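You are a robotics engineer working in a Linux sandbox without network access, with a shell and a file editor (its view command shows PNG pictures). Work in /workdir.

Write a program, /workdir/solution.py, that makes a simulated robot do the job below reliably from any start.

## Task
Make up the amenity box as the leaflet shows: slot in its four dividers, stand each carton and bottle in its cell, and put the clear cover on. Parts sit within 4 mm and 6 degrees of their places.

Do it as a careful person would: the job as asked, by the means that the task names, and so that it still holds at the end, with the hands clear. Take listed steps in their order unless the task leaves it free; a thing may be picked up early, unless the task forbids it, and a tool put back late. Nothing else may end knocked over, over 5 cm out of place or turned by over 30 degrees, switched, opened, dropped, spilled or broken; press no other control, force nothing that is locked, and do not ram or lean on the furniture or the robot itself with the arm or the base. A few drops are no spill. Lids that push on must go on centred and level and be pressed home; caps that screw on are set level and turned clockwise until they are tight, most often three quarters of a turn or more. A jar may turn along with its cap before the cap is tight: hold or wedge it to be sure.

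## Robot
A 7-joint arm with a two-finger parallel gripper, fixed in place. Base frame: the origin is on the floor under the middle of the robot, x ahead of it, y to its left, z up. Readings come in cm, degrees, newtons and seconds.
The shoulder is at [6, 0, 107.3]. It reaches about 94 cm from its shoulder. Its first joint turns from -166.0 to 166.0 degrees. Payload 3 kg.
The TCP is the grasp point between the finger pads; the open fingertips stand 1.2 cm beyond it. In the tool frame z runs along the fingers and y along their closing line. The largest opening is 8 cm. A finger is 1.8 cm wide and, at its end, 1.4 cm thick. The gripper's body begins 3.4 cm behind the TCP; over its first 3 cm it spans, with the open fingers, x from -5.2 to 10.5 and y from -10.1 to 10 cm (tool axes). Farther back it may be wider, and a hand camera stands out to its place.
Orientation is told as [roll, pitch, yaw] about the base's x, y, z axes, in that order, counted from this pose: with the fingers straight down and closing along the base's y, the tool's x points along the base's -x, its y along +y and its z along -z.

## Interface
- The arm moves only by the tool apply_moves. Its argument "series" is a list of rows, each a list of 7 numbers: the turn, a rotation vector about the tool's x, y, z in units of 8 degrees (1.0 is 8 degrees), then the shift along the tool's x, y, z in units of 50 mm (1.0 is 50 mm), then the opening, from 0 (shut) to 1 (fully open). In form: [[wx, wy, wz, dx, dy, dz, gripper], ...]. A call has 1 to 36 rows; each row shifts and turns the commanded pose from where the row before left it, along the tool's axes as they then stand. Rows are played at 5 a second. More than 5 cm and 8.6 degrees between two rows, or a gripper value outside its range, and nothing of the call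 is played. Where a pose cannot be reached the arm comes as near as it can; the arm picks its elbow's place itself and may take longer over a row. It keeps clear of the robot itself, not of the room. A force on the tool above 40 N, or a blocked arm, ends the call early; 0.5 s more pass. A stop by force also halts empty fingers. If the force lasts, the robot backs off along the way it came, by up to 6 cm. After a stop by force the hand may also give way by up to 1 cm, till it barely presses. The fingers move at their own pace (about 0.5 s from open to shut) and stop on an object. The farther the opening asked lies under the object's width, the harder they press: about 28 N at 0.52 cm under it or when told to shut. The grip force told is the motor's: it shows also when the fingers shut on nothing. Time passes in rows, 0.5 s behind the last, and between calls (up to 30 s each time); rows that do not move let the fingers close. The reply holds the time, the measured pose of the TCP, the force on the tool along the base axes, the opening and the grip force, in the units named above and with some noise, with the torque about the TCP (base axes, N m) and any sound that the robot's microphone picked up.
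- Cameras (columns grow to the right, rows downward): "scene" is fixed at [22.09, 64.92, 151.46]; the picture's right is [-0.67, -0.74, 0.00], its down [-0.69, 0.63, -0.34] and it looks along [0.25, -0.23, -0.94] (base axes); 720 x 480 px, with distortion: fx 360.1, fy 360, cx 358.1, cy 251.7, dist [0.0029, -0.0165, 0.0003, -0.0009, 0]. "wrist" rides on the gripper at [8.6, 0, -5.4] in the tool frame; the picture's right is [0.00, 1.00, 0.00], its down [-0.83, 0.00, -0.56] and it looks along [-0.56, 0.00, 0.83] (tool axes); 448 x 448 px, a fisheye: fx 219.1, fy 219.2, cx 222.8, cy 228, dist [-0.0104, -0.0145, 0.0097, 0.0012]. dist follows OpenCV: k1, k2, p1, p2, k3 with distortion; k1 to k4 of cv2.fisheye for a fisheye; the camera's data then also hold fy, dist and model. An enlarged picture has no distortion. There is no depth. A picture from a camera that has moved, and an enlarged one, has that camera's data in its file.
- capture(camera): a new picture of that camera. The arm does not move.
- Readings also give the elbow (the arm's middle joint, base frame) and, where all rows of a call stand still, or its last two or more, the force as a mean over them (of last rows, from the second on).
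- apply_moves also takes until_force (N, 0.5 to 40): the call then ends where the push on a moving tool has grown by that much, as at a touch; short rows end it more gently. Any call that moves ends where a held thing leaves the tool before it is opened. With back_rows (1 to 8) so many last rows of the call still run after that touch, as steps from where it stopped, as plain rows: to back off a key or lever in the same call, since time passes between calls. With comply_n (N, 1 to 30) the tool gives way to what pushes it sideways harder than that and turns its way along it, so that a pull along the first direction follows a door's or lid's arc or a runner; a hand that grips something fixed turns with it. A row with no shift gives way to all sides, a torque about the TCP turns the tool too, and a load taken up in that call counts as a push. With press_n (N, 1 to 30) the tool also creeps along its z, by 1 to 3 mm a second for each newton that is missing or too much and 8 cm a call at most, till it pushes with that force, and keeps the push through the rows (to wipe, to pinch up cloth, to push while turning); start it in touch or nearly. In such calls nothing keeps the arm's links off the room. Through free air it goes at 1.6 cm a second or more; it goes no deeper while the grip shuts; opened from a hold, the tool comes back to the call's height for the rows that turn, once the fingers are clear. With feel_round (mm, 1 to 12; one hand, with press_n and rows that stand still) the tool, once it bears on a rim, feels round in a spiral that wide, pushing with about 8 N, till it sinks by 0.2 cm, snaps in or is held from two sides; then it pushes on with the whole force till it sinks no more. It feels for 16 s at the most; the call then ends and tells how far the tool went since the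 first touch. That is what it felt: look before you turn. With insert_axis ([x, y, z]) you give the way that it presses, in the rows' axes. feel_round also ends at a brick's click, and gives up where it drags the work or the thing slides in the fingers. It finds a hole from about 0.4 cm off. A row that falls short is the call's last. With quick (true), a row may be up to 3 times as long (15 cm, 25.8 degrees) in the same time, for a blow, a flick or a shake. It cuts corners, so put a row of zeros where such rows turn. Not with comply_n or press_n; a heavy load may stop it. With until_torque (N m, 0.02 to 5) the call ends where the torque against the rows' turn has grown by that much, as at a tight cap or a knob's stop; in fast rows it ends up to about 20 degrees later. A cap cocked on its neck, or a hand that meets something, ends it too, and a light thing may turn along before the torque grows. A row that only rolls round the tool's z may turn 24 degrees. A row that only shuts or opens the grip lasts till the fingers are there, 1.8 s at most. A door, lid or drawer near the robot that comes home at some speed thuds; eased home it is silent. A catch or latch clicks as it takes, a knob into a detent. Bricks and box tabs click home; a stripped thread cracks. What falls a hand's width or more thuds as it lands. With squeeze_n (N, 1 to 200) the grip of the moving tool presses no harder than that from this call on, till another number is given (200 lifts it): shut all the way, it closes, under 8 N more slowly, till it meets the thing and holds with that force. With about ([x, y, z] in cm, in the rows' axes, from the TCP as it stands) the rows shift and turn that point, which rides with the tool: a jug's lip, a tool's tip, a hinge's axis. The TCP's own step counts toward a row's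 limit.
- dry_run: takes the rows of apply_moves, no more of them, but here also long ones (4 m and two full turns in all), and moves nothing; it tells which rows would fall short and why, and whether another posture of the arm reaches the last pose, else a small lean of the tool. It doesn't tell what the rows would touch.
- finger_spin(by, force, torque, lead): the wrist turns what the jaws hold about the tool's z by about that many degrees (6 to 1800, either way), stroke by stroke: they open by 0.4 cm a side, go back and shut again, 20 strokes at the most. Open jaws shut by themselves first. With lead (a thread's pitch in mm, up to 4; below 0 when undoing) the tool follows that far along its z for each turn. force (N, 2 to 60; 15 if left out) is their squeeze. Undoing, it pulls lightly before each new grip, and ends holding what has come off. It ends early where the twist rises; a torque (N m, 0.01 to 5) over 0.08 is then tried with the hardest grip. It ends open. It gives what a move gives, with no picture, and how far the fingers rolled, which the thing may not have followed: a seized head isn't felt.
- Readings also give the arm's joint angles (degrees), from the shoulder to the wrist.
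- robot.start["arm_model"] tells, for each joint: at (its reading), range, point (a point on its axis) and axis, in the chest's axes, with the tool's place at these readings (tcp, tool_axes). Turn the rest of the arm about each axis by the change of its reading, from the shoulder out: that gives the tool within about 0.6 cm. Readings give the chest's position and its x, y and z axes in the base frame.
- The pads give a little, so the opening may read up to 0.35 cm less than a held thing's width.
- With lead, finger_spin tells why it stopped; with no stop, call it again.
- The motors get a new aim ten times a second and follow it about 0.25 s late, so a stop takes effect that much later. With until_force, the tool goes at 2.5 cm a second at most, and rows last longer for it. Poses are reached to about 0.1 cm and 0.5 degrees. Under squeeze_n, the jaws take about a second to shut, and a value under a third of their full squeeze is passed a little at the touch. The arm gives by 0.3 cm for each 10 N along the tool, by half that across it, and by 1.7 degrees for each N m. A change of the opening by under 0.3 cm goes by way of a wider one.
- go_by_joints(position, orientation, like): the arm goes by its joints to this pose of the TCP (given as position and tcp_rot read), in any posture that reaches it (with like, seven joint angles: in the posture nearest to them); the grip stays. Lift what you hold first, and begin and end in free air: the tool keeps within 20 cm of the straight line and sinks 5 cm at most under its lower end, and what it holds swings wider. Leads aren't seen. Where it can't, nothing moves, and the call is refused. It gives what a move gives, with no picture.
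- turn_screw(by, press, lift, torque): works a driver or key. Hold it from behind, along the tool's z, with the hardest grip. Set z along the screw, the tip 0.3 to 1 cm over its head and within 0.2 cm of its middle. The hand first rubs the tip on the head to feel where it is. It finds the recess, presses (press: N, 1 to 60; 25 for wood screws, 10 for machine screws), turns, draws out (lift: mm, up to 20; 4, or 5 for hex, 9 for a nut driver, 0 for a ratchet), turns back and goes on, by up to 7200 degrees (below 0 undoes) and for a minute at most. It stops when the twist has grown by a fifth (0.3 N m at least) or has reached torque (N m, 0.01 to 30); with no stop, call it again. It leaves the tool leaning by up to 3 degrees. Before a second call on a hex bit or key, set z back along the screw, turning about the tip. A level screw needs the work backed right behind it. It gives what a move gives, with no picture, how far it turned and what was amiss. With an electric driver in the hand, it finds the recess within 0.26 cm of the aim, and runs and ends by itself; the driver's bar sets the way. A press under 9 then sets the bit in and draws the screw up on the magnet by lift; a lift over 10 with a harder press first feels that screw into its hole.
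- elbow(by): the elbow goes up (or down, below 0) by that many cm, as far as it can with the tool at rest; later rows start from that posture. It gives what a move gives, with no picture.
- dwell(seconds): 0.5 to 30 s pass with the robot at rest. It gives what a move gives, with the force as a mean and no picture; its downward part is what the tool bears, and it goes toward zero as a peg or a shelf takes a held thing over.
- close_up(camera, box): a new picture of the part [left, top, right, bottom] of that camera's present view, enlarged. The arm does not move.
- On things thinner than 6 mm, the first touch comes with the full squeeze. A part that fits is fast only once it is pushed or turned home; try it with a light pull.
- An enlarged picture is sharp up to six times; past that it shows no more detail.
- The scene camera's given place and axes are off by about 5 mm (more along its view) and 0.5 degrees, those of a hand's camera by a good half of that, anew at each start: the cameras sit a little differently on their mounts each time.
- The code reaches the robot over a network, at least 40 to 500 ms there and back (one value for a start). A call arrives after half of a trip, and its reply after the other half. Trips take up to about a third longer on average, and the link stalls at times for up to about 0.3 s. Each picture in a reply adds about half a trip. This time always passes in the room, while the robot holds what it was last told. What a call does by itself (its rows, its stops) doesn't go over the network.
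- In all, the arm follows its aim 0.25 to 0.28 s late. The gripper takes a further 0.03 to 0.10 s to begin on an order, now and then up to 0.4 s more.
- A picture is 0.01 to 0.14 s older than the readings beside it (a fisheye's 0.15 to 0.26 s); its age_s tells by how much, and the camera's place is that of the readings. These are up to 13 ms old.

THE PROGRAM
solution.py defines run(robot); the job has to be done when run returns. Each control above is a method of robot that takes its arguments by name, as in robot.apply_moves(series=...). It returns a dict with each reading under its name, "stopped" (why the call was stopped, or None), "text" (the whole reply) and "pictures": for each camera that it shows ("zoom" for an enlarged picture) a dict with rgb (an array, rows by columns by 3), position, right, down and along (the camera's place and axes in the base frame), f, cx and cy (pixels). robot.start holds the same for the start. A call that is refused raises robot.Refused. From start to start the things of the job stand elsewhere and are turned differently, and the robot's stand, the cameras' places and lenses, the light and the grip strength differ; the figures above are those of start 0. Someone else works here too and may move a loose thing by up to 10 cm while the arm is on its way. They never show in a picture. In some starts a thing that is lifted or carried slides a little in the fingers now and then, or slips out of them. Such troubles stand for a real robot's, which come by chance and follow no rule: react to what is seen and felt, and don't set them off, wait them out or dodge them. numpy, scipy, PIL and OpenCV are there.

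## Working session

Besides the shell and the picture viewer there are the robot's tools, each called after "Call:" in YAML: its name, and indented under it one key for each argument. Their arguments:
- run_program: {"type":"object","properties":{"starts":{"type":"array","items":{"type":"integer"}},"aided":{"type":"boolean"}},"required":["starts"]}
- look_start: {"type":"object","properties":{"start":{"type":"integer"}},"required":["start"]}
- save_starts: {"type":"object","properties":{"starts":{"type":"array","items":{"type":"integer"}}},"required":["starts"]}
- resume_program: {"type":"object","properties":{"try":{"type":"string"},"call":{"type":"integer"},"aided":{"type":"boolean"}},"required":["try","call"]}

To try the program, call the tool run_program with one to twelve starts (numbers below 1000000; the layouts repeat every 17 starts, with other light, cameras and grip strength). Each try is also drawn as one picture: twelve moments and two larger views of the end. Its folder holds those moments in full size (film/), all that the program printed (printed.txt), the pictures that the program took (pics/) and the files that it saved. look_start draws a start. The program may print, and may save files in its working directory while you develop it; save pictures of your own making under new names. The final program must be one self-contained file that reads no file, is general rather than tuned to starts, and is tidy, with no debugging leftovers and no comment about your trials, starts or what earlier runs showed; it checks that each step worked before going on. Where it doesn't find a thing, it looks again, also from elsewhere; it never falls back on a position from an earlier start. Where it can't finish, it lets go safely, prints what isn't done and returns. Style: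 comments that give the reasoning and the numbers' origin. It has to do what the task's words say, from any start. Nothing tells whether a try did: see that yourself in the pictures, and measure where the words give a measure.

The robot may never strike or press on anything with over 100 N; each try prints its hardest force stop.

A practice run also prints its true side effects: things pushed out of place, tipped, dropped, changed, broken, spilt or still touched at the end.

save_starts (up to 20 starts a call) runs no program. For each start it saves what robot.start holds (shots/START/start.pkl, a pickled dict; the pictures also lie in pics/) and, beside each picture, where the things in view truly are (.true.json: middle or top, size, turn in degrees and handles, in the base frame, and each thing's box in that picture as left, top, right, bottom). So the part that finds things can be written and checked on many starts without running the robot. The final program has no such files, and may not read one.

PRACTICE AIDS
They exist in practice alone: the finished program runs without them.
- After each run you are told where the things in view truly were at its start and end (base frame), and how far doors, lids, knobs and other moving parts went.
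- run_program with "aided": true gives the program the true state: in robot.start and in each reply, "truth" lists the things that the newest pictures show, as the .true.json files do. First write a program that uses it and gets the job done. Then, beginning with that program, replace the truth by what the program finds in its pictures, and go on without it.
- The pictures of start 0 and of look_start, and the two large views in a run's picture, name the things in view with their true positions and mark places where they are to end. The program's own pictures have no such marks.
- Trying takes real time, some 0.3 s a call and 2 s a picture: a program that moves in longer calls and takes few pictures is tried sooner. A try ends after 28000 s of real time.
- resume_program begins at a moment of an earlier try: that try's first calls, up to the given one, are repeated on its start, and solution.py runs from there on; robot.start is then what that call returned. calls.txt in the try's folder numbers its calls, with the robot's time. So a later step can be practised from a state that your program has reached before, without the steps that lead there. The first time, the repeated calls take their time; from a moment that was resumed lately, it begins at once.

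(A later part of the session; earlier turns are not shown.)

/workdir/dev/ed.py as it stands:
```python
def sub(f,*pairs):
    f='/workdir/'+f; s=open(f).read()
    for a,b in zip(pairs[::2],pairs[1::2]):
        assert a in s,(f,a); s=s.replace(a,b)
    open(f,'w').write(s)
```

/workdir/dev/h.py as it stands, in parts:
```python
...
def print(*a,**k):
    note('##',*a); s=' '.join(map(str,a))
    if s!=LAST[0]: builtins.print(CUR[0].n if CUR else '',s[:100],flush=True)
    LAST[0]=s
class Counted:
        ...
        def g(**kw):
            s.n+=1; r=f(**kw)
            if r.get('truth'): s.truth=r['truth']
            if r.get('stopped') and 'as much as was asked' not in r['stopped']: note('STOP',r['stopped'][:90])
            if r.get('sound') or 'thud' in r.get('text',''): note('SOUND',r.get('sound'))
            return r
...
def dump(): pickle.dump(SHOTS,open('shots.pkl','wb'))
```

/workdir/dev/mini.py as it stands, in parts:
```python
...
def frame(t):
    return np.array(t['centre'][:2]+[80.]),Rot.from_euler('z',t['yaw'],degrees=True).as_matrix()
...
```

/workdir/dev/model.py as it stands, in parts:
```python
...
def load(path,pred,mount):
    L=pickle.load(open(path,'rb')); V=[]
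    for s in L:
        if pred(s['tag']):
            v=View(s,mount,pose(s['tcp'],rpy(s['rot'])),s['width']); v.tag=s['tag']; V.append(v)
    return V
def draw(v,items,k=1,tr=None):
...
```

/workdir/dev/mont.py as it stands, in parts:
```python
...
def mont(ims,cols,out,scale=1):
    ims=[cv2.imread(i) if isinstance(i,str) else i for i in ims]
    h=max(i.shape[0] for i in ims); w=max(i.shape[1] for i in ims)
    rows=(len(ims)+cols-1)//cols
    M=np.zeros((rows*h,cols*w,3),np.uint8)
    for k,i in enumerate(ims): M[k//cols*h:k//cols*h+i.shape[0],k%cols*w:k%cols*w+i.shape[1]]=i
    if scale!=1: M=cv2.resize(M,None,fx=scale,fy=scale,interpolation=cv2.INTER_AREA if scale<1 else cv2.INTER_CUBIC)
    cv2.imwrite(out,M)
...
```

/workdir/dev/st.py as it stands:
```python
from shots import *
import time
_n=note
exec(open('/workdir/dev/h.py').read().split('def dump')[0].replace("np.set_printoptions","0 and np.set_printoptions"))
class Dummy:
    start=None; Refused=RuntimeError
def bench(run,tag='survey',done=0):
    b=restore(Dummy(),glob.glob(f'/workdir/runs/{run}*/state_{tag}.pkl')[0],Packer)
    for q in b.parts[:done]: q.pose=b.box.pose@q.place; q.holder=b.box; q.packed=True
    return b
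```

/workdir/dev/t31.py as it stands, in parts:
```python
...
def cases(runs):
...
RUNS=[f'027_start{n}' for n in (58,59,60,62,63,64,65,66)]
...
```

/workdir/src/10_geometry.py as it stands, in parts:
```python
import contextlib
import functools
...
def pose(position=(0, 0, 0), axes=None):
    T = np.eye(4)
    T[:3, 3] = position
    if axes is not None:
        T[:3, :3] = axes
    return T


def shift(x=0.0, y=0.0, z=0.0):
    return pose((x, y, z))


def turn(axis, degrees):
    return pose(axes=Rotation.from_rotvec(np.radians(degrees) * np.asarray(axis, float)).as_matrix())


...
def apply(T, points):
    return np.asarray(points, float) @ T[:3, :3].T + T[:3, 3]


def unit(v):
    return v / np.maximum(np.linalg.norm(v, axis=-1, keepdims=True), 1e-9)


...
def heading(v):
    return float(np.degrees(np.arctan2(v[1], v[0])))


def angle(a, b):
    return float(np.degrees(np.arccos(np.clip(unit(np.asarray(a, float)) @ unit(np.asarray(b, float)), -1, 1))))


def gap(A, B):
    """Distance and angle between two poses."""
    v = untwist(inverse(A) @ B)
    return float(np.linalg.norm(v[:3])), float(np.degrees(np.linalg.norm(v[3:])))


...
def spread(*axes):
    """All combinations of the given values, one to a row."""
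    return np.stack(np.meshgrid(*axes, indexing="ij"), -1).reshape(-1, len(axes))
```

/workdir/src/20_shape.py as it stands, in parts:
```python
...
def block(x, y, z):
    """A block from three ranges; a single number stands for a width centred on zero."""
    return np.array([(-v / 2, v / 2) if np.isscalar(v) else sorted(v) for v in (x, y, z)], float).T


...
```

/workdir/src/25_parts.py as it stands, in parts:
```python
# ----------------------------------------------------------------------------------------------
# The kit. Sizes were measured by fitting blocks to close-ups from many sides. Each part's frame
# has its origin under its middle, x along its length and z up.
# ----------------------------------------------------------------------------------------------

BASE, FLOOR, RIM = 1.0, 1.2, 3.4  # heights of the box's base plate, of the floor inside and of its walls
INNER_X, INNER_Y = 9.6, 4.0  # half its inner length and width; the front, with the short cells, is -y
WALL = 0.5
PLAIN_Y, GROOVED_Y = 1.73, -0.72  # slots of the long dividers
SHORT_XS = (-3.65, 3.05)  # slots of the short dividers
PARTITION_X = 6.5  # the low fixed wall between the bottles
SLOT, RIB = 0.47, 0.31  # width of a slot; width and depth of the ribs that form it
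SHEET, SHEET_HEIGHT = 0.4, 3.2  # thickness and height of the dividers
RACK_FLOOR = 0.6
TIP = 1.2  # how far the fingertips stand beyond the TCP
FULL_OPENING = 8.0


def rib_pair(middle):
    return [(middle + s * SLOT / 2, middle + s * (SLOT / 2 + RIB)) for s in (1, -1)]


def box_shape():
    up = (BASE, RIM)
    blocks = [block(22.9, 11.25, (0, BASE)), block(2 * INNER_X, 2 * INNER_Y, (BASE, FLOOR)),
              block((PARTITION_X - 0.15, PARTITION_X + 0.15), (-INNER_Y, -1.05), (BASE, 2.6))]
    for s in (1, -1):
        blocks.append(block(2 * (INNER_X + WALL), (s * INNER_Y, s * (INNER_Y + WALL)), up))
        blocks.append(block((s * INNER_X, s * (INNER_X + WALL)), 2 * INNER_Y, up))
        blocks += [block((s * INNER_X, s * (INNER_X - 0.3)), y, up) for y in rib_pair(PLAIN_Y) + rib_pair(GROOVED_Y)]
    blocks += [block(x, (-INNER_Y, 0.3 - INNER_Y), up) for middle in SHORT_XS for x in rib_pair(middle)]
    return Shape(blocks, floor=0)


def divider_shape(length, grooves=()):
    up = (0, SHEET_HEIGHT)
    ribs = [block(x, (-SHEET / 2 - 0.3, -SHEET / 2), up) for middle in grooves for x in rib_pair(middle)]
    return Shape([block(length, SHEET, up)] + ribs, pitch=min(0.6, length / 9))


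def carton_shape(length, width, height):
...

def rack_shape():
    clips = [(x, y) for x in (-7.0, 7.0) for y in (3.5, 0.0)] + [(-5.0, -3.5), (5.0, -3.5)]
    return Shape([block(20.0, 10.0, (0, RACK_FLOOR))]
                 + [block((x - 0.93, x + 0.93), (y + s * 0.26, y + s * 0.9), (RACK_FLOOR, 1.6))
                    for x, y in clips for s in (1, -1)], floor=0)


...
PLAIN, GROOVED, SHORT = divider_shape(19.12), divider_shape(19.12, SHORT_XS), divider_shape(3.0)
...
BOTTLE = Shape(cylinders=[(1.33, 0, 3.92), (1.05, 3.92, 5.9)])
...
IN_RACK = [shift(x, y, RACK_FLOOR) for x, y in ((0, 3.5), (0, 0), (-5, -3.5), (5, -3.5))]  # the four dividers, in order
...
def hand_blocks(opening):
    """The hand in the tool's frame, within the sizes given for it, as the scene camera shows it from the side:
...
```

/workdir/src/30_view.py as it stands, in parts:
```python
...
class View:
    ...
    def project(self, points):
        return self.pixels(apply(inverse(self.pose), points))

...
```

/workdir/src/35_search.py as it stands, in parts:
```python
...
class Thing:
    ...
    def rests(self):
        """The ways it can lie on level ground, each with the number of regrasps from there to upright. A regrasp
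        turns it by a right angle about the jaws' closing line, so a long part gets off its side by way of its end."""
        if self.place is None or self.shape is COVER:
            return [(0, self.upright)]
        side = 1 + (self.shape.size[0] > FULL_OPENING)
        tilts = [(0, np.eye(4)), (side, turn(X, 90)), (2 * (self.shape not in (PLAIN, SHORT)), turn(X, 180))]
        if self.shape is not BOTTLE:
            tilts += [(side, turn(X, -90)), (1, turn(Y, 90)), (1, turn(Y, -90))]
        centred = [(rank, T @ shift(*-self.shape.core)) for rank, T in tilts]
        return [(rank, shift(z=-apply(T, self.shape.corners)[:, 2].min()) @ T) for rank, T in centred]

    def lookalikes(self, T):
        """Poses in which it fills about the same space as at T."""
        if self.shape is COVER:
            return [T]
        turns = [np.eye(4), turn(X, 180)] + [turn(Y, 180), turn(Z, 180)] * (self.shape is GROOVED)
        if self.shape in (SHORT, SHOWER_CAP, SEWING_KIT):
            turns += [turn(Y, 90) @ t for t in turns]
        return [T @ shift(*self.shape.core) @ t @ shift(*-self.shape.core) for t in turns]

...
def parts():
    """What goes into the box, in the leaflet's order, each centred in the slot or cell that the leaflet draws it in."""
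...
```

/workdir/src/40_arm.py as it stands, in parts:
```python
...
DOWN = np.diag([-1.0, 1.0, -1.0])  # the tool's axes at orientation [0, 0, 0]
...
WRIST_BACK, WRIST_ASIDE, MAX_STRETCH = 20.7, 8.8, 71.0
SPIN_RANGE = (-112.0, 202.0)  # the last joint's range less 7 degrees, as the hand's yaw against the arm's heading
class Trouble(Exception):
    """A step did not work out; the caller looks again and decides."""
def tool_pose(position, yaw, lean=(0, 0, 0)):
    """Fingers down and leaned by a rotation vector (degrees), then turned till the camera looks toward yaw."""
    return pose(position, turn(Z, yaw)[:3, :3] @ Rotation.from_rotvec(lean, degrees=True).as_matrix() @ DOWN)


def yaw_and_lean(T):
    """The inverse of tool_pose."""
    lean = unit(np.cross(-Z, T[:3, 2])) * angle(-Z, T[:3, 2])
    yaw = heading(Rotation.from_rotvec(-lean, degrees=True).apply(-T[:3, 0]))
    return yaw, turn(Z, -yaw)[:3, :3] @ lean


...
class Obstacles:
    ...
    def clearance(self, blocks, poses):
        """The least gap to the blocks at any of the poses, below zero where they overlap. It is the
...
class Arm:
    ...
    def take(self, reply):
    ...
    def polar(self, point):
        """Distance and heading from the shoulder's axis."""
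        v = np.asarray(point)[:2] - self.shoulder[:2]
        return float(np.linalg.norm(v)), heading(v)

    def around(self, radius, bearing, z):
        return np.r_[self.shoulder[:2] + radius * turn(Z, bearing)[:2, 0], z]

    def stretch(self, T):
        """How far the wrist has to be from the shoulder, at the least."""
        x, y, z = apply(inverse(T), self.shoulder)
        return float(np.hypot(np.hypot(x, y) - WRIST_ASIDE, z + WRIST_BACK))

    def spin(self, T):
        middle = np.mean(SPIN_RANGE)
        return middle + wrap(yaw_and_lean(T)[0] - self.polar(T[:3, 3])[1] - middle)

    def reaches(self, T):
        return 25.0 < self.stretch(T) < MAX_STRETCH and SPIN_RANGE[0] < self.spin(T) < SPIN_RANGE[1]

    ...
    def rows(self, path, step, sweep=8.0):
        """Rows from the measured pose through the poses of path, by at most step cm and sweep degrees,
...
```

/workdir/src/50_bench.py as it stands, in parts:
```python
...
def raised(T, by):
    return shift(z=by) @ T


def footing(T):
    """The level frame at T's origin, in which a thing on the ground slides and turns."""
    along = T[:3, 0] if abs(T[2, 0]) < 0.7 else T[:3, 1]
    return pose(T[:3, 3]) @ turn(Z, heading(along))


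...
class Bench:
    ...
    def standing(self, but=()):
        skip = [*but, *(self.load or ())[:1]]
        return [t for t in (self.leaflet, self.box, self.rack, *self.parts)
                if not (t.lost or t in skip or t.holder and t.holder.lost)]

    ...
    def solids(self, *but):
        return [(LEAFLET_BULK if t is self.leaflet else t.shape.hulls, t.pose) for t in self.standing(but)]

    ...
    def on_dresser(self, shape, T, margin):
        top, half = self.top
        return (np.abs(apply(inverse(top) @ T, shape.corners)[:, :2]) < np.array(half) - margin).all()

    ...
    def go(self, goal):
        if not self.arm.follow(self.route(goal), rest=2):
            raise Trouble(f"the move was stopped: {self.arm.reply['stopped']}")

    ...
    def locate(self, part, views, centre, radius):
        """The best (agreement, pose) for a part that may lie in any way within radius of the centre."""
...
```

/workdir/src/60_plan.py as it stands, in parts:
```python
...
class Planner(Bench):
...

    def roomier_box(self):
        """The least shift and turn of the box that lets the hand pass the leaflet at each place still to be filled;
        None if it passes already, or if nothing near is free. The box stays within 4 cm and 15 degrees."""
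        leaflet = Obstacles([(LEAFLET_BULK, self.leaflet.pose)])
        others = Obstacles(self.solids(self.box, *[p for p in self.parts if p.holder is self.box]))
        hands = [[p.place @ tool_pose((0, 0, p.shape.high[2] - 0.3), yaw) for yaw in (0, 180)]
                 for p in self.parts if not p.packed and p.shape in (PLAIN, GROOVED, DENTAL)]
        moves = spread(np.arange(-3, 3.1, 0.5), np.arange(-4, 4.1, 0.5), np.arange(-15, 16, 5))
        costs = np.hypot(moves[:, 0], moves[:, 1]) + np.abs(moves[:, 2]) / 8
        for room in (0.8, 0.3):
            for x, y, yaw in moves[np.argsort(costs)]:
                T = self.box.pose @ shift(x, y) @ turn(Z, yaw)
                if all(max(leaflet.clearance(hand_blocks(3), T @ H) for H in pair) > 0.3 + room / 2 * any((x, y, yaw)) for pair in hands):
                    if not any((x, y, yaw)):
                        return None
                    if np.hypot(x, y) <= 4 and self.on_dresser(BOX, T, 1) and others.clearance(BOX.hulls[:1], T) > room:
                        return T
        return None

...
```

```bash
cd /workdir; python3 - <<'E'
import pickle,numpy as np
R=pickle.load(open('/tmp/rows.pkl','rb'))
print('j5 j6 j7 d spin pitch r')
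for r in R:
    if not r[0]: print(np.round(r[1:-1]).astype(int),r[-1].split('(row')[1][:60])
A=np.array([r[1:-1] for r in R if r[0]])
print(A.min(0).round(),A.max(0).round())
print(np.round(A[(A[:,2]<-105)|(A[:,2]>195)]).astype(int)[:20])
E
```

```text
j5 j6 j7 d spin pitch r
[158  35 -13  59 192  70  74]  27: joint 2, 5 at its end (1 is at the shoulder); short by 
[169  22 172  65   4 -70  81]  16: joint 5 at its end (1 is at the shoulder); short by 1.2
[-29 129 212  71 215 -60  61]  23: the arm is stretched; short by 0.1 cm and 4.0 degrees; 
[142  52 -14  47 205  70  62]  29: joint 2, 5 at its end (1 is at the shoulder); short by 
[-171   57    2   38  174   70   53]  24: joint 5 at its end (1 is at the shoulder); short by 0.3
[177  37 178  53   2 -70  69]  16: joint 2, 5 at its end (1 is at the shoulder); short by 
[-170   58    2   38  173   70   53]  24: joint 5 at its end (1 is at the shoulder); short by 0.3
[-169   43  185   52   -7  -70   67]  16: joint 5, 7 at its end (1 is at the shoulder); short by 
[-170   55  183   40   -6  -70   55]  15: joint 5, 7 at its end (1 is at the shoulder); short by 
[149  58  -7  39 200  70  53]  28: joint 2, 5 at its end (1 is at the shoulder); short by 
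[-171   50    3   41  174   70   56]  24: joint 5 at its end (1 is at the shoulder); short by 0.2
[-178.    5. -135.   39. -129.  -70.   52.] [176. 137. 225.  71. 220.  70.  85.]
[[ -66   43 -112   64  -56  -45   77]
 [ -32   14  223   58  -19  -30   64]
 [ -68   45 -121   58  -61  -45   70]
 [-130   42  200   46  -31  -60   59]
 [ -70   79  213   55  -84  -70   59]
 [-129   38  211   48  -27  -70   65]
 [ -31   98  221   70 -124  -45   69]
 [ -96   27 -124   68  -30  -60   84]
 [ -74   31 -111   64  -42  -45   78]
 [ -92   67  205   50  -63  -70   58]
 [ -60   90  218   64  -97  -70   64]
 [ -76   76 -130   66  -75  -70   75]
 [ -46   65  215   51 -101  -45   53]
 [ -30   72 -122   61 -101  -30   66]
 [ -54   84  224   66  -98  -60   67]
 [  13   23  202   60  190   30   78]
 [ -76   76 -123   64  -73  -70   75]
 [ -97   54  204   45  -56  -60   54]
 [ -55   89  208   57 -102  -70   54]
 [ -26   74 -135   66 -117  -30   68]]
```

```bash
cd /workdir; cp -r src /tmp/src_v1; cp -r src dev/src_v1; python3 - <<'E'
import sys; sys.path.insert(0,'dev')
from ed import sub
old=open('src/60_plan.py').read()
tail=old[old.index('    def roomier_box(self):'):]
new='''# ----------------------------------------------------------------------------------------------
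# Choosing a grasp that suits both where a part is and where it is to go.
# ----------------------------------------------------------------------------------------------

LET_GO = 0.8  # how much the jaws open to let go
# A finger is too thick for the gap beside a carton, so a carton is let go once it is well inside its cell,
# and slides the rest of the way: this far at the most.
MAX_SLIDE = 1.8
ROLLS = tuple(s * roll for roll in (12, 22, 30, 35) for s in (1, -1))

# tool: the tool's pose in the part's frame, and span: the part's width between the pads then. square, width: the
# same if the jaws meet the part askew and turn it square. thin: the fingertips have to feel for what it lies on.
Grasp = collections.namedtuple("Grasp", "tool span square width thin cost")
# A place to put a part: in the box, in the rack, or (with no holder) on the dresser.
Berth = collections.namedtuple("Berth", "cost pose holder")
Move = collections.namedtuple("Move", "part grasp opening berth")


@contextlib.contextmanager
def supposing(things, **state):
    """Changes what is known of the things while a plan is tried out."""
    before = [dict(vars(t)) for t in things]
    for thing in things:
        vars(thing).update(state)
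    try:
        yield
    finally:
        for thing, was in zip(things, before):
            vars(thing).update(was)


def withdrawn(T, by):
    """The tool's pose T moved up along its pads."""
    return pose(by * unit(Z - T[:3, 1] * T[2, 1])) @ T


def holds(shape):
    """Where a shape can be held: a frame with z toward the hand and y the jaws' closing line, the shape's
    width there, how far the fingers have room below the frame, and a cost."""
    if shape.cylinders:
        for yaw in range(0, 360, 15):
            yield turn(Z, yaw) @ shift(z=shape.high[2]), 2 * shape.cylinders[-1][0], 1.7, 0  # by the cap or knob
        if shape is BOTTLE:  # from the side, with the pads over its axis
            (body, _, _), (cap, _, _) = shape.cylinders
            for yaw, (radius, z), side in itertools.product(range(0, 360, 15), ((body, 2.7), (cap, 5.5)), (0, 180)):
                yield turn(Z, yaw) @ shift(0.6, 0, z) @ turn(Y, 90) @ turn(Z, side), 2 * radius, 0.6 + body, abs(z - 3) / 3
        return
    low, high = shape.blocks[0]
    for up, across in itertools.product((X, Y, Z, -X, -Y, -Z), repeat=2):
        axes = np.c_[np.cross(across, up), across, up]
        length, width, height = (high - low) @ np.abs(axes)
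        if not across @ up and width < FULL_OPENING - 1.5:
            end = max(length / 2 - 1.2, 0)
            for offset in {s * min(step, end) for step in np.arange(0, 10, 1.5) for s in (1, -1)}:
                unseen = length / 2 + offset > 10.8  # its end would lie past the camera's view
                cost = np.hypot(offset, max(0, height - 5) / 2) / 3 + width / 2 + 2 * unseen
                yield pose(shape.core, axes) @ shift(offset, 0, height / 2), width, height, cost


@functools.lru_cache(maxsize=None)
def grasps(shape, rolls):
    """The hand may pitch in the plane between the jaws. The fingertips reach 1.5 cm down the part, the height
    of the pads, or 1.1 where the hand has to stay higher. For a part out of reach otherwise, it may also roll."""
    stances = [(1.5, 0), (1.1, 0)] + [(1.5 + p / 300, s * p) for p in (10, 20, 30, 37, 45, 53, 60) for s in (1, -1)]
    itself, found = Obstacles([(shape.hulls, np.eye(4))]), []
    for (top, width, height, cost), (depth, pitch), roll in itertools.product(holds(shape), stances, rolls):
        dip = TIP * np.cos(np.radians(pitch)) + 0.9 * abs(np.sin(np.radians(pitch)))  # of the fingers' lowest corner
        square = tool_pose(max(TIP - depth, dip + 0.12 - height) * Z, 0, pitch * Y)
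        middle = min(depth, height) / 2
        tool = top @ shift(z=-middle) @ turn(X, roll) @ shift(z=middle) @ square
        span = (width + 2 * middle * abs(np.sin(np.radians(roll)))) / np.cos(np.radians(roll))
        # Only the pads may touch it: not the hand's body, nor a finger a rib or the bottle's shoulder.
        if itself.clearance(hand_blocks(span + 0.4) + block(0.5, 0, 0.5), tool) > 0:
            found.append(Grasp(tool, span, top @ square, width, height < 1, cost + (depth < 1.5) + abs(roll) / 4))
    return found


class Planner(Bench):
    spoilt = ()  # poses of the hand at which something went wrong

    def strain(self, T):
        """A cost for leaning and for nearing the arm's limits at T or over it; infinite beyond them.
        With the fingers pointing more outward than down, the wrist would come down to the dresser."""
        arm = self.arm
        outward = T[:2, 2] @ unit((T[:3, 3] - arm.shoulder)[:2])
        if outward > 0.02 - T[2, 2] or not (arm.reaches(T) and arm.reaches(raised(T, 8))):
            return np.inf
        return ((abs(arm.spin(T) - np.mean(SPIN_RANGE)) / 140) ** 4 + max(0, arm.stretch(T) - MAX_STRETCH + 2) / 2
                + angle(-Z, T[:3, 2]) / 16 + 4 * sum(np.less(gap(T, S), (1.2, 6)).all() for S in self.spoilt))

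    def plausible(self, hands, slide=0.0):
        """A quick sieve: the indices of those poses that lean by 72 degrees at most and are not in the dresser."""
        corners = np.concatenate([spread(*b.T) for b in hand_blocks(0)])
        lowest = (hands[:, 2, :3] @ corners.T).min(1) + hands[:, 2, 3]
        return np.flatnonzero((hands[:, 2, 2] < -0.3) & (lowest + slide > self.ground))

    def room(self, obstacles, T, opening):
        """The hand's clearance on the way down to T; the last 2 mm are left to the sense of touch."""
        return obstacles.clearance(hand_blocks(opening), [withdrawn(T, z) for z in (0.2, 1.5, 4, 7)])

    def slide_for(self, obstacles, T, width, most):
        """How far over T the hand has to let go so as to touch nothing; infinite if that is more than most."""
        for slide in np.arange(0, most + 0.01, 0.15):
            if obstacles.clearance(hand_blocks(width + LET_GO), raised(T, slide)) > 0.1:
                return slide if self.room(obstacles, raised(T, slide), width + LET_GO) > 0.1 else np.inf
        return np.inf

    def takes(self, part, rolls=(0,)):
        """The (cost, grasp, opening) with which the hand gets round the part where it is, cheapest first."""
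        obstacles, options, takes = self.obstacles(part), grasps(part.shape, rolls), []
        hands = part.pose @ np.array([grasp.tool for grasp in options])
        for i in self.plausible(hands):
            grasp, strain = options[i], self.strain(hands[i])
            for tightness, play in enumerate((1.8, 1.2, 0.7) if strain < np.inf else ()):
                opening = min(grasp.span + play, FULL_OPENING)
                room = self.room(obstacles, hands[i], opening)
                if room > 0.25:
                    takes.append((grasp.cost + strain + tightness + 2 * max(0, 0.9 - room), grasp, opening))
                    break
        return sorted(takes, key=lambda take: take[0])

    def choose(self, part, takes, berths):
        """The cheapest Move, or None. The costs only add up, so a pair is dropped as soon as it cannot win."""
        obstacles, best, least = self.obstacles(part), None, np.inf
        berths = sorted(berths, key=lambda berth: berth.cost)
        poses = np.array([berth.pose for berth in berths])
        for taking, grasp, opening in takes if berths else ():
            if taking + berths[0].cost >= least:
                break
            hands = poses @ grasp.tool
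            for i in self.plausible(hands, 0.3):
                cost = taking + berths[i].cost + angle(-Z, hands[i, :3, 2]) / 16
                if cost >= least:
                    break
                cost = taking + berths[i].cost + self.strain(hands[i])
                if cost < least:
                    cost += 1.5 * self.slide_for(obstacles, hands[i], grasp.span, MAX_SLIDE if berths[i].holder is self.box else 0.3)
                if cost < least:
                    best, least = Move(part, grasp, opening, berths[i]), cost
        return best

    def places(self, part):
        """The part's place in the box, each way round that looks the same."""
        return [Berth(0, T, self.box) for T in part.alike(self.box.pose @ part.place)]

    def berths(self, part, regrasps, reserved=()):
        """Where the part can wait, that many regrasps from upright at the most: a divider on its edge or end
        in the rack's clips, anything else on the dresser, well within the arm's reach and with room round it.
        reserved: more solids to stay clear of."""
        here, berths = part.pose[:3, 3], []
        bearing = self.arm.polar(here)[1]
        for rank, rest in part.rests():
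            corners = apply(rest, part.shape.corners)
            clipped = np.ptp(corners[:, 1]) < 1
            if rank > regrasps or clipped and self.rack.lost:
                continue
            if clipped:
                spots = [self.rack.pose @ T for T in (IN_RACK[:2] if np.ptp(corners[:, 0]) > FULL_OPENING else CLIPS)]
            else:
                spots = [pose(self.arm.around(radius, bearing + aside, self.ground)) @ turn(Z, bearing + yaw) for radius, aside, yaw
                         in itertools.product(range(54, 78, 4), range(-44, 45, 4), range(0, 180, 30))]
                spots = [T for T in spots if self.on_dresser(part.shape, T @ rest, 2.5)]
            obstacles = Obstacles([*self.solids(part, *[self.rack] * bool(clipped)), *reserved])
            for T in spots:
                room = obstacles.clearance(np.array([[corners.min(0) - 0.5, corners.max(0) + 0.5]]), T)
                if room > 0.6:
                    cost = 3 + 6 * rank + np.linalg.norm(T[:3, 3] - here) / 10 + 3 * (obstacles.ENOUGH - room)
                    berths += [Berth(cost, T @ turn(Z, yaw) @ rest, self.rack if clipped else None) for yaw in (0, 180)]
        return berths

    def plan(self, part, stops, reserved=(), direct=True):
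        """The first Move on a way into the box by that many stops at the most, and as few as will do; or None.
        direct: whether it may go there at once."""
        takes = self.takes(part)
        move = direct and self.choose(part, takes, self.places(part))
        for later in range(0 if move else stops):
            for askew in (False, True)[:1 + (not part.shape.cylinders)]:
                berths = self.berths(part, later, reserved)
                options = self.takes(part, ROLLS) if askew else takes
                for _ in range(4):
                    move = self.choose(part, options, berths)
                    if not move:
                        break
                    with supposing([part], pose=move.berth.pose, holder=None):
                        if self.plan(part, later):
                            return move
                    berths = [b for b in berths if not np.less(gap(b.pose, move.berth.pose), (6, 50)).all()]
                    move = None
        return move or None

    def plan_clearing(self, part):
        """A Move that takes another loose part out of the hand's way to this one."""
        loose = [p for p in self.standing([part]) if p in self.parts and not p.holder]
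        with supposing(loose, lost=True):
            move = self.plan(part, 3)
        if move:
            hands = [(hand_blocks(move.opening), withdrawn(T @ move.grasp.tool, z)) for T in (part.pose, move.berth.pose) for z in (0, 3)]
            room = Obstacles(hands).clearance
            for other in sorted(loose, key=lambda p: room(p.shape.hulls, p.pose)):
                if room(other.shape.hulls, other.pose) < 0.5 and (move := self.plan(other, 2, hands, direct=False)):
                    return move
        return None

'''
open('src/60_plan.py','w').write(new+tail)
sub('src/10_geometry.py','import contextlib','import collections\nimport contextlib')
sub('src/25_parts.py','''def rack_shape():
    clips = [(x, y) for x in (-7.0, 7.0) for y in (3.5, 0.0)] + [(-5.0, -3.5), (5.0, -3.5)]
''','''def rack_shape():
''','for x, y in clips for s in (1, -1)], floor=0)','for x, y, _ in (T[:3, 3] for T in CLIPS) for s in (1, -1)], floor=0)',
'RACK_FLOOR = 0.6\n','''RACK_FLOOR, CLIP_TOP = 0.6, 1.6
CLIPS = [shift(s * x, y, RACK_FLOOR) for x, y in ((7.0, 3.5), (7.0, 0.0), (5.0, -3.5)) for s in (1, -1)]
''','(RACK_FLOOR, 1.6))','(RACK_FLOOR, CLIP_TOP))')
sub('src/35_search.py','''    def lookalikes(self, T):''','''    def turned(self, T, how):
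        return T @ shift(*self.shape.core) @ how @ shift(*-self.shape.core)

    def alike(self, T):
        """The poses in which it looks just as it does at T."""
        flips = [np.eye(4)] + [turn(X, 180)] * (self.shape in (PLAIN, SHORT))
        return [self.turned(T, turn(Z, yaw) @ flip) for yaw in range(0, 360, self.period or 15) for flip in flips]

    def lookalikes(self, T):''',"return [T @ shift(*self.shape.core) @ t @ shift(*-self.shape.core) for t in turns]","return [self.turned(T, how) for how in turns]")
E
cat > dev/t34.py <<'E'
# offline: plan the recovery of each recorded drop
from t31 import *
import lib
def desc(b,m):
    A=m.part.pose@m.grasp.tool; B=m.berth.pose@m.grasp.tool
    f=lambda T:f'{yaw_and_lean(T)[1][1]:.0f}/{yaw_and_lean(T)[1][0]:.0f}@{b.arm.spin(T):.0f}'
    return f"{m.part.name[:5]} w{m.grasp.span:.1f} x{m.grasp.tool[0,3]:.0f} {f(A)}>{f(B)} {m.berth.holder.name if m.berth.holder else 'd%.0f'%gap(m.part.pose,m.berth.pose)[0]} up{'xyz'[np.abs(m.berth.pose[2,:3]).argmax()]}"
def solve(b,p):
    out=[]
    for _ in range(6):
        m=b.plan(p,3) or b.plan_clearing(p)
        if not m: out.append('NONE'); break
        out.append(desc(b,m)); m.part.pose=m.berth.pose; m.part.holder=m.berth.holder
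        if m.berth.holder is b.box: break
    return out
if __name__=='__main__':
  lib.note=lambda *a:0
  F='/tmp/loc.pkl'; C=pickle.load(open(F,'rb')) if os.path.exists(F) else {}
  for run,b,k,p,V,tr in cases(RUNS):
    if sys.argv[1:] and f'{run[-2:]}:{k}' not in sys.argv: continue
    if (run,k) not in C: C[run,k]=b.locate(p,V,np.r_[apply(p.pose,p.shape.middle)[:2],b.ground],18); pickle.dump(C,open(F,'wb'))
    a,T=C[run,k]
    if T is None or (T[2,2]>.99 and T[2,3]<80.3): continue
    T=raised(T,np.clip(-b.obstacles(p).clearance(p.shape.hulls,T),0,.2)); p.pose,p.lost,p.holder=T,False,None
    t0=time.time(); o=solve(b,p); print(run[-2:],k,f'{time.time()-t0:.0f}s',' | '.join(o),flush=True)
E
python3 dev/t34.py 2>&1 | cut -c1-260
```

```text
29 58 3 40s NONE
29 58 8 2s left  w2.1 x0 -19/-3@-21>70/0@111 box upz
29 59 3 4s NONE
29 59 5 21s green w4.0 x3 -21/1@58>70/0@97 d14 upx | green w1.8 x9 -20/0@188>70/-0@74 box upz
29 59 7 2s sewin w2.3 x0 0/-0@82>0/0@80 box upz
29 59 8 15s left  w2.7 x0 0/-4@54>0/0@-22 d14 upy | left  w2.7 x0 0/0@-22>0/0@60 d4 upy | left  w2.7 x0
29 60 3 9s NONE
29 60 7 0s sewin w6.1 x0 46/-0@141>-45/-0@-24 box upz
29 62 1 2s groov w0.4 x0 0/-1@-13>0/0@159 box upz
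29 62 10 1s cover w2.3 x0 -20/12@42>0/0@39 box upz
29 63 2 29s NONE
29 64 1 27s groov w3.2 x0 -4/-1@75>70/0@59 rack upx | groov w0.4 x6 45/-0@150>-45/-0@89 box upz
29 64 5 26s green w4.0 x-2 23/-3@-109>-70/-0@91 d8 upx | green w2.2 x-9 -30/-13@183>60/-0@-66 d10 upz |
29 64 7 28s sewin w5.0 x2 -19/17@64>70/-0@-73 d5 upx | sewin w2.3 x2 -30/0@4>60/-0@80 box upz
29 65 1 25s groov w3.4 x2 -37/3@-40>53/0@58 rack upx | groov w0.4 x9 -37/-0@-43>53/0@135 rack upz | gro
29 65 7 1s sewin w2.3 x0 0/1@3>0/0@3 box upz
29 66 2 1s left  w0.4 x0 -0/0@-26>0/-0@-13 box upz
29 66 5 6s green w4.0 x3 -30/0@34>60/-0@89 d9 upx | green w1.8 x6 -30/0@180>60/0@76 box upz
29 66 10 1s cover w2.3 x0 17/16@59>0/-0@36 box upz
```

```bash
cd /workdir; python3 - <<'E'
import sys; sys.path.insert(0,'dev')
from ed import sub
sub('src/60_plan.py',"+ angle(-Z, T[:3, 2]) / 16 + 4","+ lean_cost(T) + 4","angle(-Z, hands[i, :3, 2]) / 16","lean_cost(hands[i])",
'def holds(shape):','''def lean_cost(T):
    """It grows faster than the lean, so that a regrasp's right angle is shared between taking and setting down."""
    lean = np.degrees(np.arccos(np.clip(-T[2, 2], -1, 1)))
    return lean / 30 + (lean / 36) ** 2


def holds(shape):''',
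'''                room = obstacles.clearance(np.array([[corners.min(0) - 0.5, corners.max(0) + 0.5]]), T)
                if room > 0.6:
                    cost = 3 + 6 * rank + np.linalg.norm(T[:3, 3] - here) / 10 + 3 * (obstacles.ENOUGH - room)
''','''                room = 8 + obstacles.clearance(np.array([[corners.min(0) - 8, corners.max(0) + 8]]), T)
                if room > 1.1:  # the fingers want 2.5 cm, and a leaning hand all it can get
                    cost = 3 + np.linalg.norm(T[:3, 3] - here) / 10 + 3 * max(0, 2.5 - room) + rank * (9 - room / 3)
''')
E
cat > dev/t35.py <<'E'
from t34 import *
C=pickle.load(open('/tmp/loc.pkl','rb'))
ims=[]
for run,b,k,p,V,tr in cases(RUNS):
    if f'{run[-2:]}:{k}' not in sys.argv: continue
    a,T=C[run,k]; O=b.obstacles(p); c=O.clearance(p.shape.hulls,T)
    T=raised(T,np.clip(-c,0,.2)); p.pose,p.lost,p.holder=T,False,None
    G=grasps(p.shape,(0,)); H=T@np.array([g.tool for g in G]); I=b.plausible(H)
    print(run,k,round(c,2),(apply(T,p.shape.corners)[:,2]-b.ground).round(2),len(G),len(I),sum(b.strain(H[i])<np.inf for i in I),len(b.takes(p)),len(b.takes(p,ROLLS)))
    print(sorted([round(b.room(O,H[i],G[i].span+.7),2) for i in I])[::-1][:12])
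    for v in V[:4]:
        im=draw(v,[(p.shape,T)],2); q=v.project(apply(T,p.shape.corners))*2; cc=q.mean(0); r=150
        ims.append(cv2.getRectSubPix(im,(2*r,2*r),tuple(cc)))
mont(ims,4,'/workdir/dev/a.png',.8)
E
python3 dev/t35.py 58:3 59:3 60:3 63:2 59:8
```

```text
29 027_start58 3 -0.07 [2.97 3.02 2.61 2.67 1.57 1.63 1.22 1.27] 896 131 119 0 0
29 [-0.41, -0.41, -0.41, -0.41, -0.54, -0.54, -0.55, -0.55, -0.61, -0.61, -0.63, -0.63]
29 027_start59 3 -0.06 [0.44 0.42 0.04 0.02 0.45 0.43 0.05 0.03] 896 132 60 0 0
29 [-0.33, -0.34, -0.34, -0.34, -0.34, -0.36, -0.36, -0.58, -0.72, -0.8, -0.81, -0.88]
29 027_start59 8 -0.1 [-0.02 -0.    2.63  2.65  0.16  0.18  2.81  2.83] 1440 64 32 9 75
29 [0.9, 0.9, 0.87, 0.87, 0.5, 0.5, 0.49, 0.49, 0.47, 0.47, 0.34, 0.34]
29 027_start60 3 -0.04 [0.6  0.61 1.   1.01 0.62 0.63 1.02 1.03] 896 132 81 0 0
29 [0.28, 0.27, 0.27, 0.15, 0.15, 0.15, 0.15, 0.14, 0.08, 0.05, 0.05, 0.03]
29 027_start63 2 -0.12 [1.64 1.62 1.34 1.32 3.61 3.59 3.31 3.29] 896 77 68 0 0
29 [-0.28, -0.28, -0.31, -0.31, -0.33, -0.33, -0.36, -0.36, -0.43, -0.43, -0.5, -0.5]
```

View /workdir/dev/a.png

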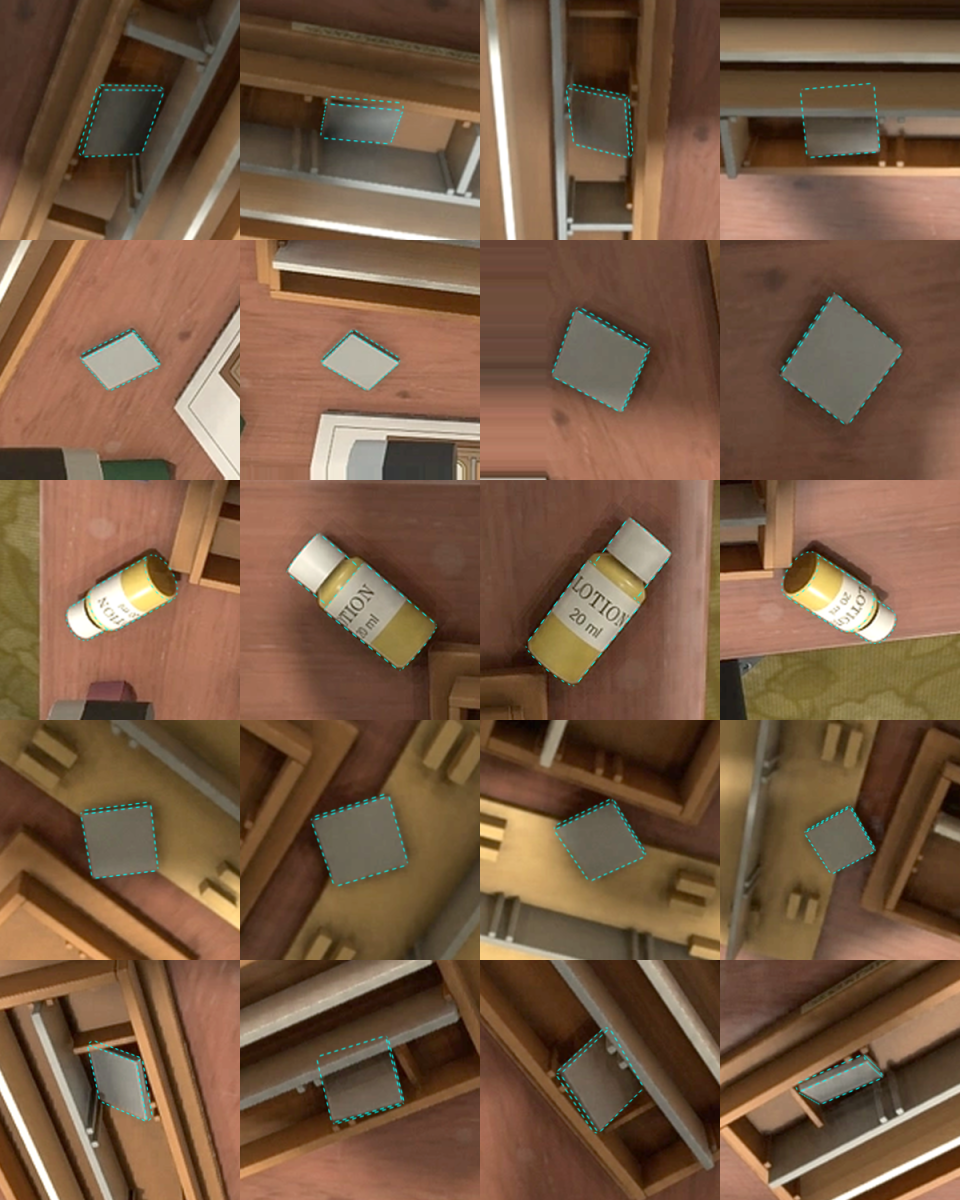

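```bash
cd /workdir; python3 - <<'E'
import sys; sys.path.insert(0,'dev')
from ed import sub
s=open('src/60_plan.py').read()
def between(a,b,new):
    global s
    i=s.index(a); j=s.index(b,i); s=s[:i]+new+s[j:]
between('ROLLS = tuple','# A place to put','''
# tool: the tool's pose in the part's frame. span, width: the most and the least that the part may measure between
# the pads, which differ if they meet it askew. thin: the fingertips have to feel for what the part lies on.
Grasp = collections.namedtuple("Grasp", "tool span width thin cost")
''')
between('@functools.lru_cache(maxsize=None)\ndef grasps','class Planner','''def only_pads_touch(shape, grasp):
    """Not the hand's body, nor a finger a rib or the bottle's shoulder, even if the hand lands 2.5 mm off."""
    return Obstacles([(shape.hulls, np.eye(4))]).clearance(hand_blocks(grasp.span + 0.4) + block(0.5, 0, 0.5), grasp.tool) > 0


@functools.lru_cache(maxsize=None)
def square_grasps(shape):
    """The pads lie flat on the part, and the hand may pitch in the plane between them. The fingertips reach
    1.5 cm down the part, the height of the pads, or 1.1 where the hand has to stay higher."""
    stances = [(1.5, 0), (1.1, 0)] + [(1.5 + p / 300, s * p) for p in (10, 20, 30, 37, 45, 53, 60) for s in (1, -1)]
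    grasps = []
    for (top, width, height, cost), (depth, pitch) in itertools.product(holds(shape), stances):
        dip = TIP * np.cos(np.radians(pitch)) + 0.9 * abs(np.sin(np.radians(pitch)))  # of the fingers' lowest corner
        tool = top @ tool_pose(max(TIP - depth, dip + 0.12 - height) * Z, 0, pitch * Y)
        grasps.append(Grasp(tool, width, width, height < 1, cost + (depth < 1.5)))
    return [grasp for grasp in grasps if only_pads_touch(shape, grasp)]


def rough_grasps(part, count=30000):
    """For a block that is too far off or too hemmed in to be taken squarely: poses from above, drawn at random,
    in which the pads would meet opposite faces of it. The jaws then either turn it square or hold it askew."""
    rng, half, every = np.random.default_rng(0), np.diff(part.shape.blocks[0], axis=0)[0] / 2, np.arange(count)
    yaws = heading(footing(part.pose)[:3, 0]) + 90 * rng.integers(4, size=count) + rng.uniform(-45, 45, count) * (every % 2)
    leans = rng.uniform(-37, 37, (count, 3)) * (rng.random((count, 3)) < [0.6, 0.5, 0])
    turns = Rotation.from_rotvec(yaws[:, None] * Z, degrees=True) * Rotation.from_rotvec(leans, degrees=True)
    axes = part.pose[:3, :3].T @ turns.as_matrix() @ DOWN
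    places = rng.uniform(-half, half, (count, 3)) - rng.random((count, 1)) * axes[:, :, 2]
    # Lines from pad to pad, kept 2 mm inside their outline; the first and last to meet the block give the contacts.
    starts = places[:, None] + spread(np.linspace(-0.7, 0.7, 6), [0], np.linspace(-0.5, TIP - 0.2, 7)) @ axes.transpose(0, 2, 1)
    way = axes[:, :, 1] + 1e-9
    t0, t1 = ((limit - starts) / way[:, None] for limit in (-half, half))
    enter, leave = np.minimum(t0, t1).max(2), np.maximum(t0, t1).min(2)
    hit = enter < leave
    first, last = np.where(hit, enter, 99).argmin(1), np.where(hit, leave, -99).argmax(1)
    enter, leave = enter[every, first], leave[every, last]
    chords = starts[every, last] - starts[every, first] + (leave - enter)[:, None] * way
    askew = np.degrees(np.arccos(np.minimum(1, (np.abs(way) * (np.abs(chords) > 1.7 * half)).max(1))))
    places += (enter + leave)[:, None] / 2 * way
    costs = askew / 5 + 3 * (1 - hit.mean(1)) + np.linalg.norm(places, axis=1) / 3
    return [Grasp(pose(places[i] + part.shape.core, axes[i]), leave[i] - enter[i] + 0.2, 2 * half.min(), half.min() < 0.5, costs[i])
            for i in np.flatnonzero((hit.sum(1) > 3) & (askew < 60) & (leave - enter < FULL_OPENING - 1.5))]


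''')
between('    def takes(self','        hands = part.pose','''    def takes(self, part, options):
        """The (cost, grasp, opening) with which the hand gets round the part where it is, cheapest first."""
        obstacles, takes = self.obstacles(part), []
''')
between('    def berths(self','        here, berths','''    def berths(self, part, rests, reserved=()):
        """Where the part can wait as in one of the (regrasps, pose) rests: a divider on its edge or end in the
        rack's clips, anything else on the dresser, well within the arm's reach and with room round it.
        reserved: more solids to stay clear of."""
''')
between('    def plan(self, part, stops','    def roomier_box','''    def plan(self, part, stops=3, reserved=()):
        """The first Move on a way into the box by as few stops as will do, and that many at the most; or None.
        With solids to get out of the way of, it is a move to a stop."""
        takes = self.takes(part, square_grasps(part.shape))
        if not reserved and (move := self.choose(part, takes, self.places(part))):
            return move
        for later in range(stops if takes else 0):
            berths = self.berths(part, [rest for rest in part.rests() if rest[0] <= later], reserved)
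            for _ in range(4):
                if not (move := self.choose(part, takes, berths)):
                    break
                with supposing([part], pose=move.berth.pose, holder=None):
                    if self.plan(part, later):
                        return move
                berths = [b for b in berths if not np.less(gap(b.pose, move.berth.pose), (6, 50)).all()]
        return None

    def plan_fishing(self, part):
        """A Move that lifts the part out by a rough grasp and lays it, just as it is, where there is room."""
        if part.shape.cylinders:
            return None
        takes = [take for take in self.takes(part, rough_grasps(part))[:400] if only_pads_touch(part.shape, take[1])]
        return self.choose(part, takes, self.berths(part, [(1, part.grounded(part.pose))]))

    def plan_clearing(self, part, planner):
        """A Move that takes another loose part out of the way of the one that the planner would make without them."""
        loose = [p for p in self.standing([part]) if p in self.parts and not p.holder]
        with supposing(loose, lost=True):
            move = planner(part)
        if move:
            hands = [(hand_blocks(move.opening), withdrawn(T @ move.grasp.tool, z)) for T in (part.pose, move.berth.pose) for z in (0, 3)]
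            room = Obstacles(hands).clearance
            for other in sorted(loose, key=lambda p: room(p.shape.hulls, p.pose)):
                if room(other.shape.hulls, other.pose) < 0.5 and (move := self.plan(other, 2, hands)):
                    return move
        return None

    def next_move(self, part):
        for planner in (self.plan, self.plan_fishing):
            if move := planner(part) or self.plan_clearing(part, planner):
                return move
        raise Trouble(f"there is no way to take hold of the {part.name}")

''')
open('src/60_plan.py','w').write(s)
sub('src/60_plan.py','''        for rank, rest in part.rests():
            corners = apply(rest, part.shape.corners)
            clipped = np.ptp(corners[:, 1]) < 1
            if rank > regrasps or clipped and self.rack.lost:
                continue
            if clipped:
                spots = [self.rack.pose @ T for T in (IN_RACK[:2] if np.ptp(corners[:, 0]) > FULL_OPENING else CLIPS)]
''','''        for rank, rest in rests:
            corners = apply(rest, part.shape.corners)
            clipped = bool(np.ptp(corners[:, 1]) < 1)
            if clipped:
                slots = IN_RACK[:2] if np.ptp(corners[:, 0]) > FULL_OPENING else CLIPS
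                spots = [self.rack.pose @ T for T in slots if not self.rack.lost]
''','* bool(clipped))','* clipped)')
sub('src/35_search.py','''        centred = [(rank, T @ shift(*-self.shape.core)) for rank, T in tilts]
        return [(rank, shift(z=-apply(T, self.shape.corners)[:, 2].min()) @ T) for rank, T in centred]
''','''        return [(rank, self.grounded(T)) for rank, T in tilts]

    def grounded(self, T):
        """The pose turned as T is, in which it touches the ground with its middle over the origin."""
        T = pose(axes=T[:3, :3]) @ shift(*-self.shape.core)
        return shift(z=-apply(T, self.shape.corners)[:, 2].min()) @ T
''')
sub('dev/t34.py','''        m=b.plan(p,3) or b.plan_clearing(p)
        if not m: out.append('NONE'); break
''','''        try: m=b.next_move(p)
        except Trouble: out.append('NONE'); break
''',"w{m.grasp.span:.1f}","{'ROUGH '*int(m.grasp.span>m.grasp.width)}w{m.grasp.span:.1f}","        if m.berth.holder is b.box: break","""        if m.grasp.span>m.grasp.width and not m.berth.holder:
            r=max([r for _,r in p.rests() if np.ptp(apply(r,p.shape.corners)[:,1])>1],key=lambda r:r[2,:3]@p.pose[2,:3]); c=apply(p.pose,p.shape.core); A=p.pose[:3,:3]@r[:3,:3].T
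            p.pose=shift(*c[:2],b.ground)@turn(Z,heading(A[:,0]))@r
        if m.berth.holder is b.box: break""")
E
python3 dev/t34.py 2>&1 | cut -c4-260
```

```text
Still running in the background as job /tmp/bash_jobs.1000/4d1cf04baffc (pid 5312).
```

```bash
cat /tmp/bash_jobs.1000/4d1cf04baffc/stdout /tmp/bash_jobs.1000/4d1cf04baffc/stderr; ps aux | grep t34 | head -3; free -m
```

```text
agent     5335  0.0  0.0   4320  2656 ?        S    20:53   0:00 grep t34
               total        used        free      shared  buff/cache   available
Mem:            3987        1184        2836          13         180        2802
Swap:              0           0           0
```

```bash
kill -- -$(cat /tmp/bash_jobs.1000/4d1cf04baffc/pid); cd /workdir; timeout 250 python3 -m cProfile -s cumtime dev/t34.py 59:3 > /tmp/o.txt 2>&1; head -30 /tmp/o.txt | cut -c1-220
```

```text
29 59 3 11s right ROUGH w3.5 x0 0/0@36>0/0@36 d20 upy | right w3.0 x0 0/0@53>0/0@120 d2 upy | right w3.
         3953820 function calls (3935883 primitive calls) in 24.486 seconds

   Ordered by: cumulative time

   ncalls  tottime  percall  cumtime  percall filename:lineno(function)
    545/1    0.020    0.000   24.507   24.507 {built-in method builtins.exec}
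        1    0.009    0.009   24.507   24.507 t34.py:1(<module>)
       47    0.027    0.001   11.249    0.239 t31.py:3(cases)
        8    0.090    0.011   10.969    1.371 shots.py:5(shots)
        1    0.001    0.001   10.866   10.866 t34.py:8(solve)
        4    0.000    0.000   10.854    2.714 60_plan.py:237(next_move)
      609    4.380    0.007    7.485    0.012 30_view.py:29(__init__)
      9/5    0.005    0.001    6.884    1.377 60_plan.py:200(plan)
       10    0.058    0.006    6.505    0.651 60_plan.py:138(takes)
       72    0.013    0.000    5.133    0.071 __init__.py:1(<module>)
     5033    1.541    0.000    4.428    0.001 40_arm.py:44(clearance)
     2579    0.041    0.000    4.063    0.002 60_plan.py:127(room)
        1    0.010    0.010    3.969    3.969 60_plan.py:217(plan_fishing)
      601    3.291    0.005    3.291    0.005 {imdecode}
     1881    0.066    0.000    2.542    0.001 60_plan.py:111(strain)
    654/1    0.014    0.000    2.377    2.377 <frozen importlib._bootstrap>:1349(_find_and_load)
    652/1    0.010    0.000    2.377    2.377 <frozen importlib._bootstrap>:1304(_find_and_load_unlocked)
    625/1    0.008    0.000    2.376    2.376 <frozen importlib._bootstrap>:911(_load_unlocked)
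    512/1    0.005    0.000    2.376    2.376 <frozen importlib._bootstrap_external>:1017(exec_module)
   1544/3    0.026    0.000    2.375    0.792 <frozen importlib._bootstrap>:480(_call_with_frames_removed)
        1    0.000    0.000    2.373    2.373 t31.py:1(<module>)
        1    0.000    0.000    2.370    2.370 st.py:1(<module>)
        1    0.000    0.000    2.363    2.363 shots.py:1(<module>)
        1    0.002    0.002    2.349    2.349 lib.py:1(<module>)
```

```bash
cd /workdir; cat > dev/t36.py <<'E'
from t34 import *
import signal
lib.note=lambda *a:0
C=pickle.load(open('/tmp/loc.pkl','rb'))
F='/workdir/dev/dropcases.pkl'
if not os.path.exists(F):
    pickle.dump([(run,k,[(None if t.lost else t.pose,t.holder and t.holder.name) for t in (b.leaflet,b.box,b.rack,*b.parts)],C[run,k][1]) for run,b,k,p,V,tr in cases(RUNS)],open(F,'wb'))
def hnd(*a): raise TimeoutError
signal.signal(signal.SIGALRM,hnd)
import st; st.note=lambda *a:0
def case(run,k,things,T):
    b=bench(run)
    for t,(P,h) in zip((b.leaflet,b.box,b.rack,*b.parts),things): t.lost=P is None; t.pose=P if P is not None else t.pose; t.holder=h and getattr(b,h)
    p=b.parts[k]; T=raised(T,np.clip(-b.obstacles(p).clearance(p.shape.hulls,T),0,.2)); p.pose,p.lost,p.holder=T,False,None
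    return b,p
CASES=[c for c in pickle.load(open(F,'rb')) if not (c[3] is None or (c[3][2,2]>.99 and c[3][2,3]<80.3))]
if __name__=='__main__':
  for c in CASES:
    if sys.argv[1:] and f'{c[0][-2:]}:{c[1]}' not in sys.argv: continue
    b,p=case(*c); t0=time.time(); signal.alarm(60)
    try: o=solve(b,p)
    except TimeoutError: o=['TIMEOUT']
    signal.alarm(0); print(c[0][-2:],c[1],f'{time.time()-t0:.0f}s',' | '.join(o),flush=True)
E
python3 dev/t36.py > /tmp/o.txt 2>&1; grep -v "^ *29 \[" /tmp/o.txt | cut -c4-300
```

```text
58 3 60s TIMEOUT
58 8 2s left  w2.1 x0 -19/-3@-21>70/0@111 box upz
59 3 8s right ROUGH w3.5 x0 0/0@36>0/0@36 d20 upy | right w3.0 x0 0/0@53>0/0@120 d2 upy | right w3.0
59 5 5s green w4.0 x3 -21/1@58>70/0@93 d12 upx | green w1.8 x9 -20/0@184>70/-0@74 box upz
59 7 1s sewin w2.3 x0 0/-0@82>0/0@80 box upz
59 8 4s left  w2.7 x0 0/-4@54>0/0@-52 d20 upy | left  w2.7 x0 45/-0@128>-45/-0@-5 box upz
60 3 60s TIMEOUT
60 7 1s sewin w6.1 x0 46/-0@141>-45/-0@-24 box upz
62 1 2s groov w0.4 x0 0/-1@-13>0/0@159 box upz
62 10 1s cover w2.3 x0 -13/0@72>10/0@69 box upz
63 2 60s TIMEOUT
64 1 6s groov w3.2 x0 -14/-1@75>60/0@56 rack upx | groov w0.4 x6 45/-0@147>-45/-0@89 box upz
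64 5 45s sewin w2.3 x-2 0/0@8>0/0@129 d11 upz | green w4.0 x0 26/4@72>-60/0@81 d26 upx | green w1.8 
64 7 24s sewin w6.1 x0 32/0@155>-30/-0@12 d17 upz | sewin w2.3 x0 -37/-0@102>53/0@123 d4 upx | sewin
65 1 12s groov w3.2 x2 29/-15@137>-60/-0@55 rack upx | groov w0.4 x9 -10/-0@-36>-10/0@135 rack upx |
65 7 1s sewin w2.3 x0 0/1@3>0/0@3 box upz
66 2 1s left  w0.4 x0 -0/0@-26>0/-0@-13 box upz
66 5 7s green w4.0 x3 -30/0@34>60/-0@97 d14 upx | green w1.8 x6 45/0@8>-45/-0@-104 box upz
66 10 1s cover w2.3 x0 14/-0@14>-10/-0@-9 box upz
```

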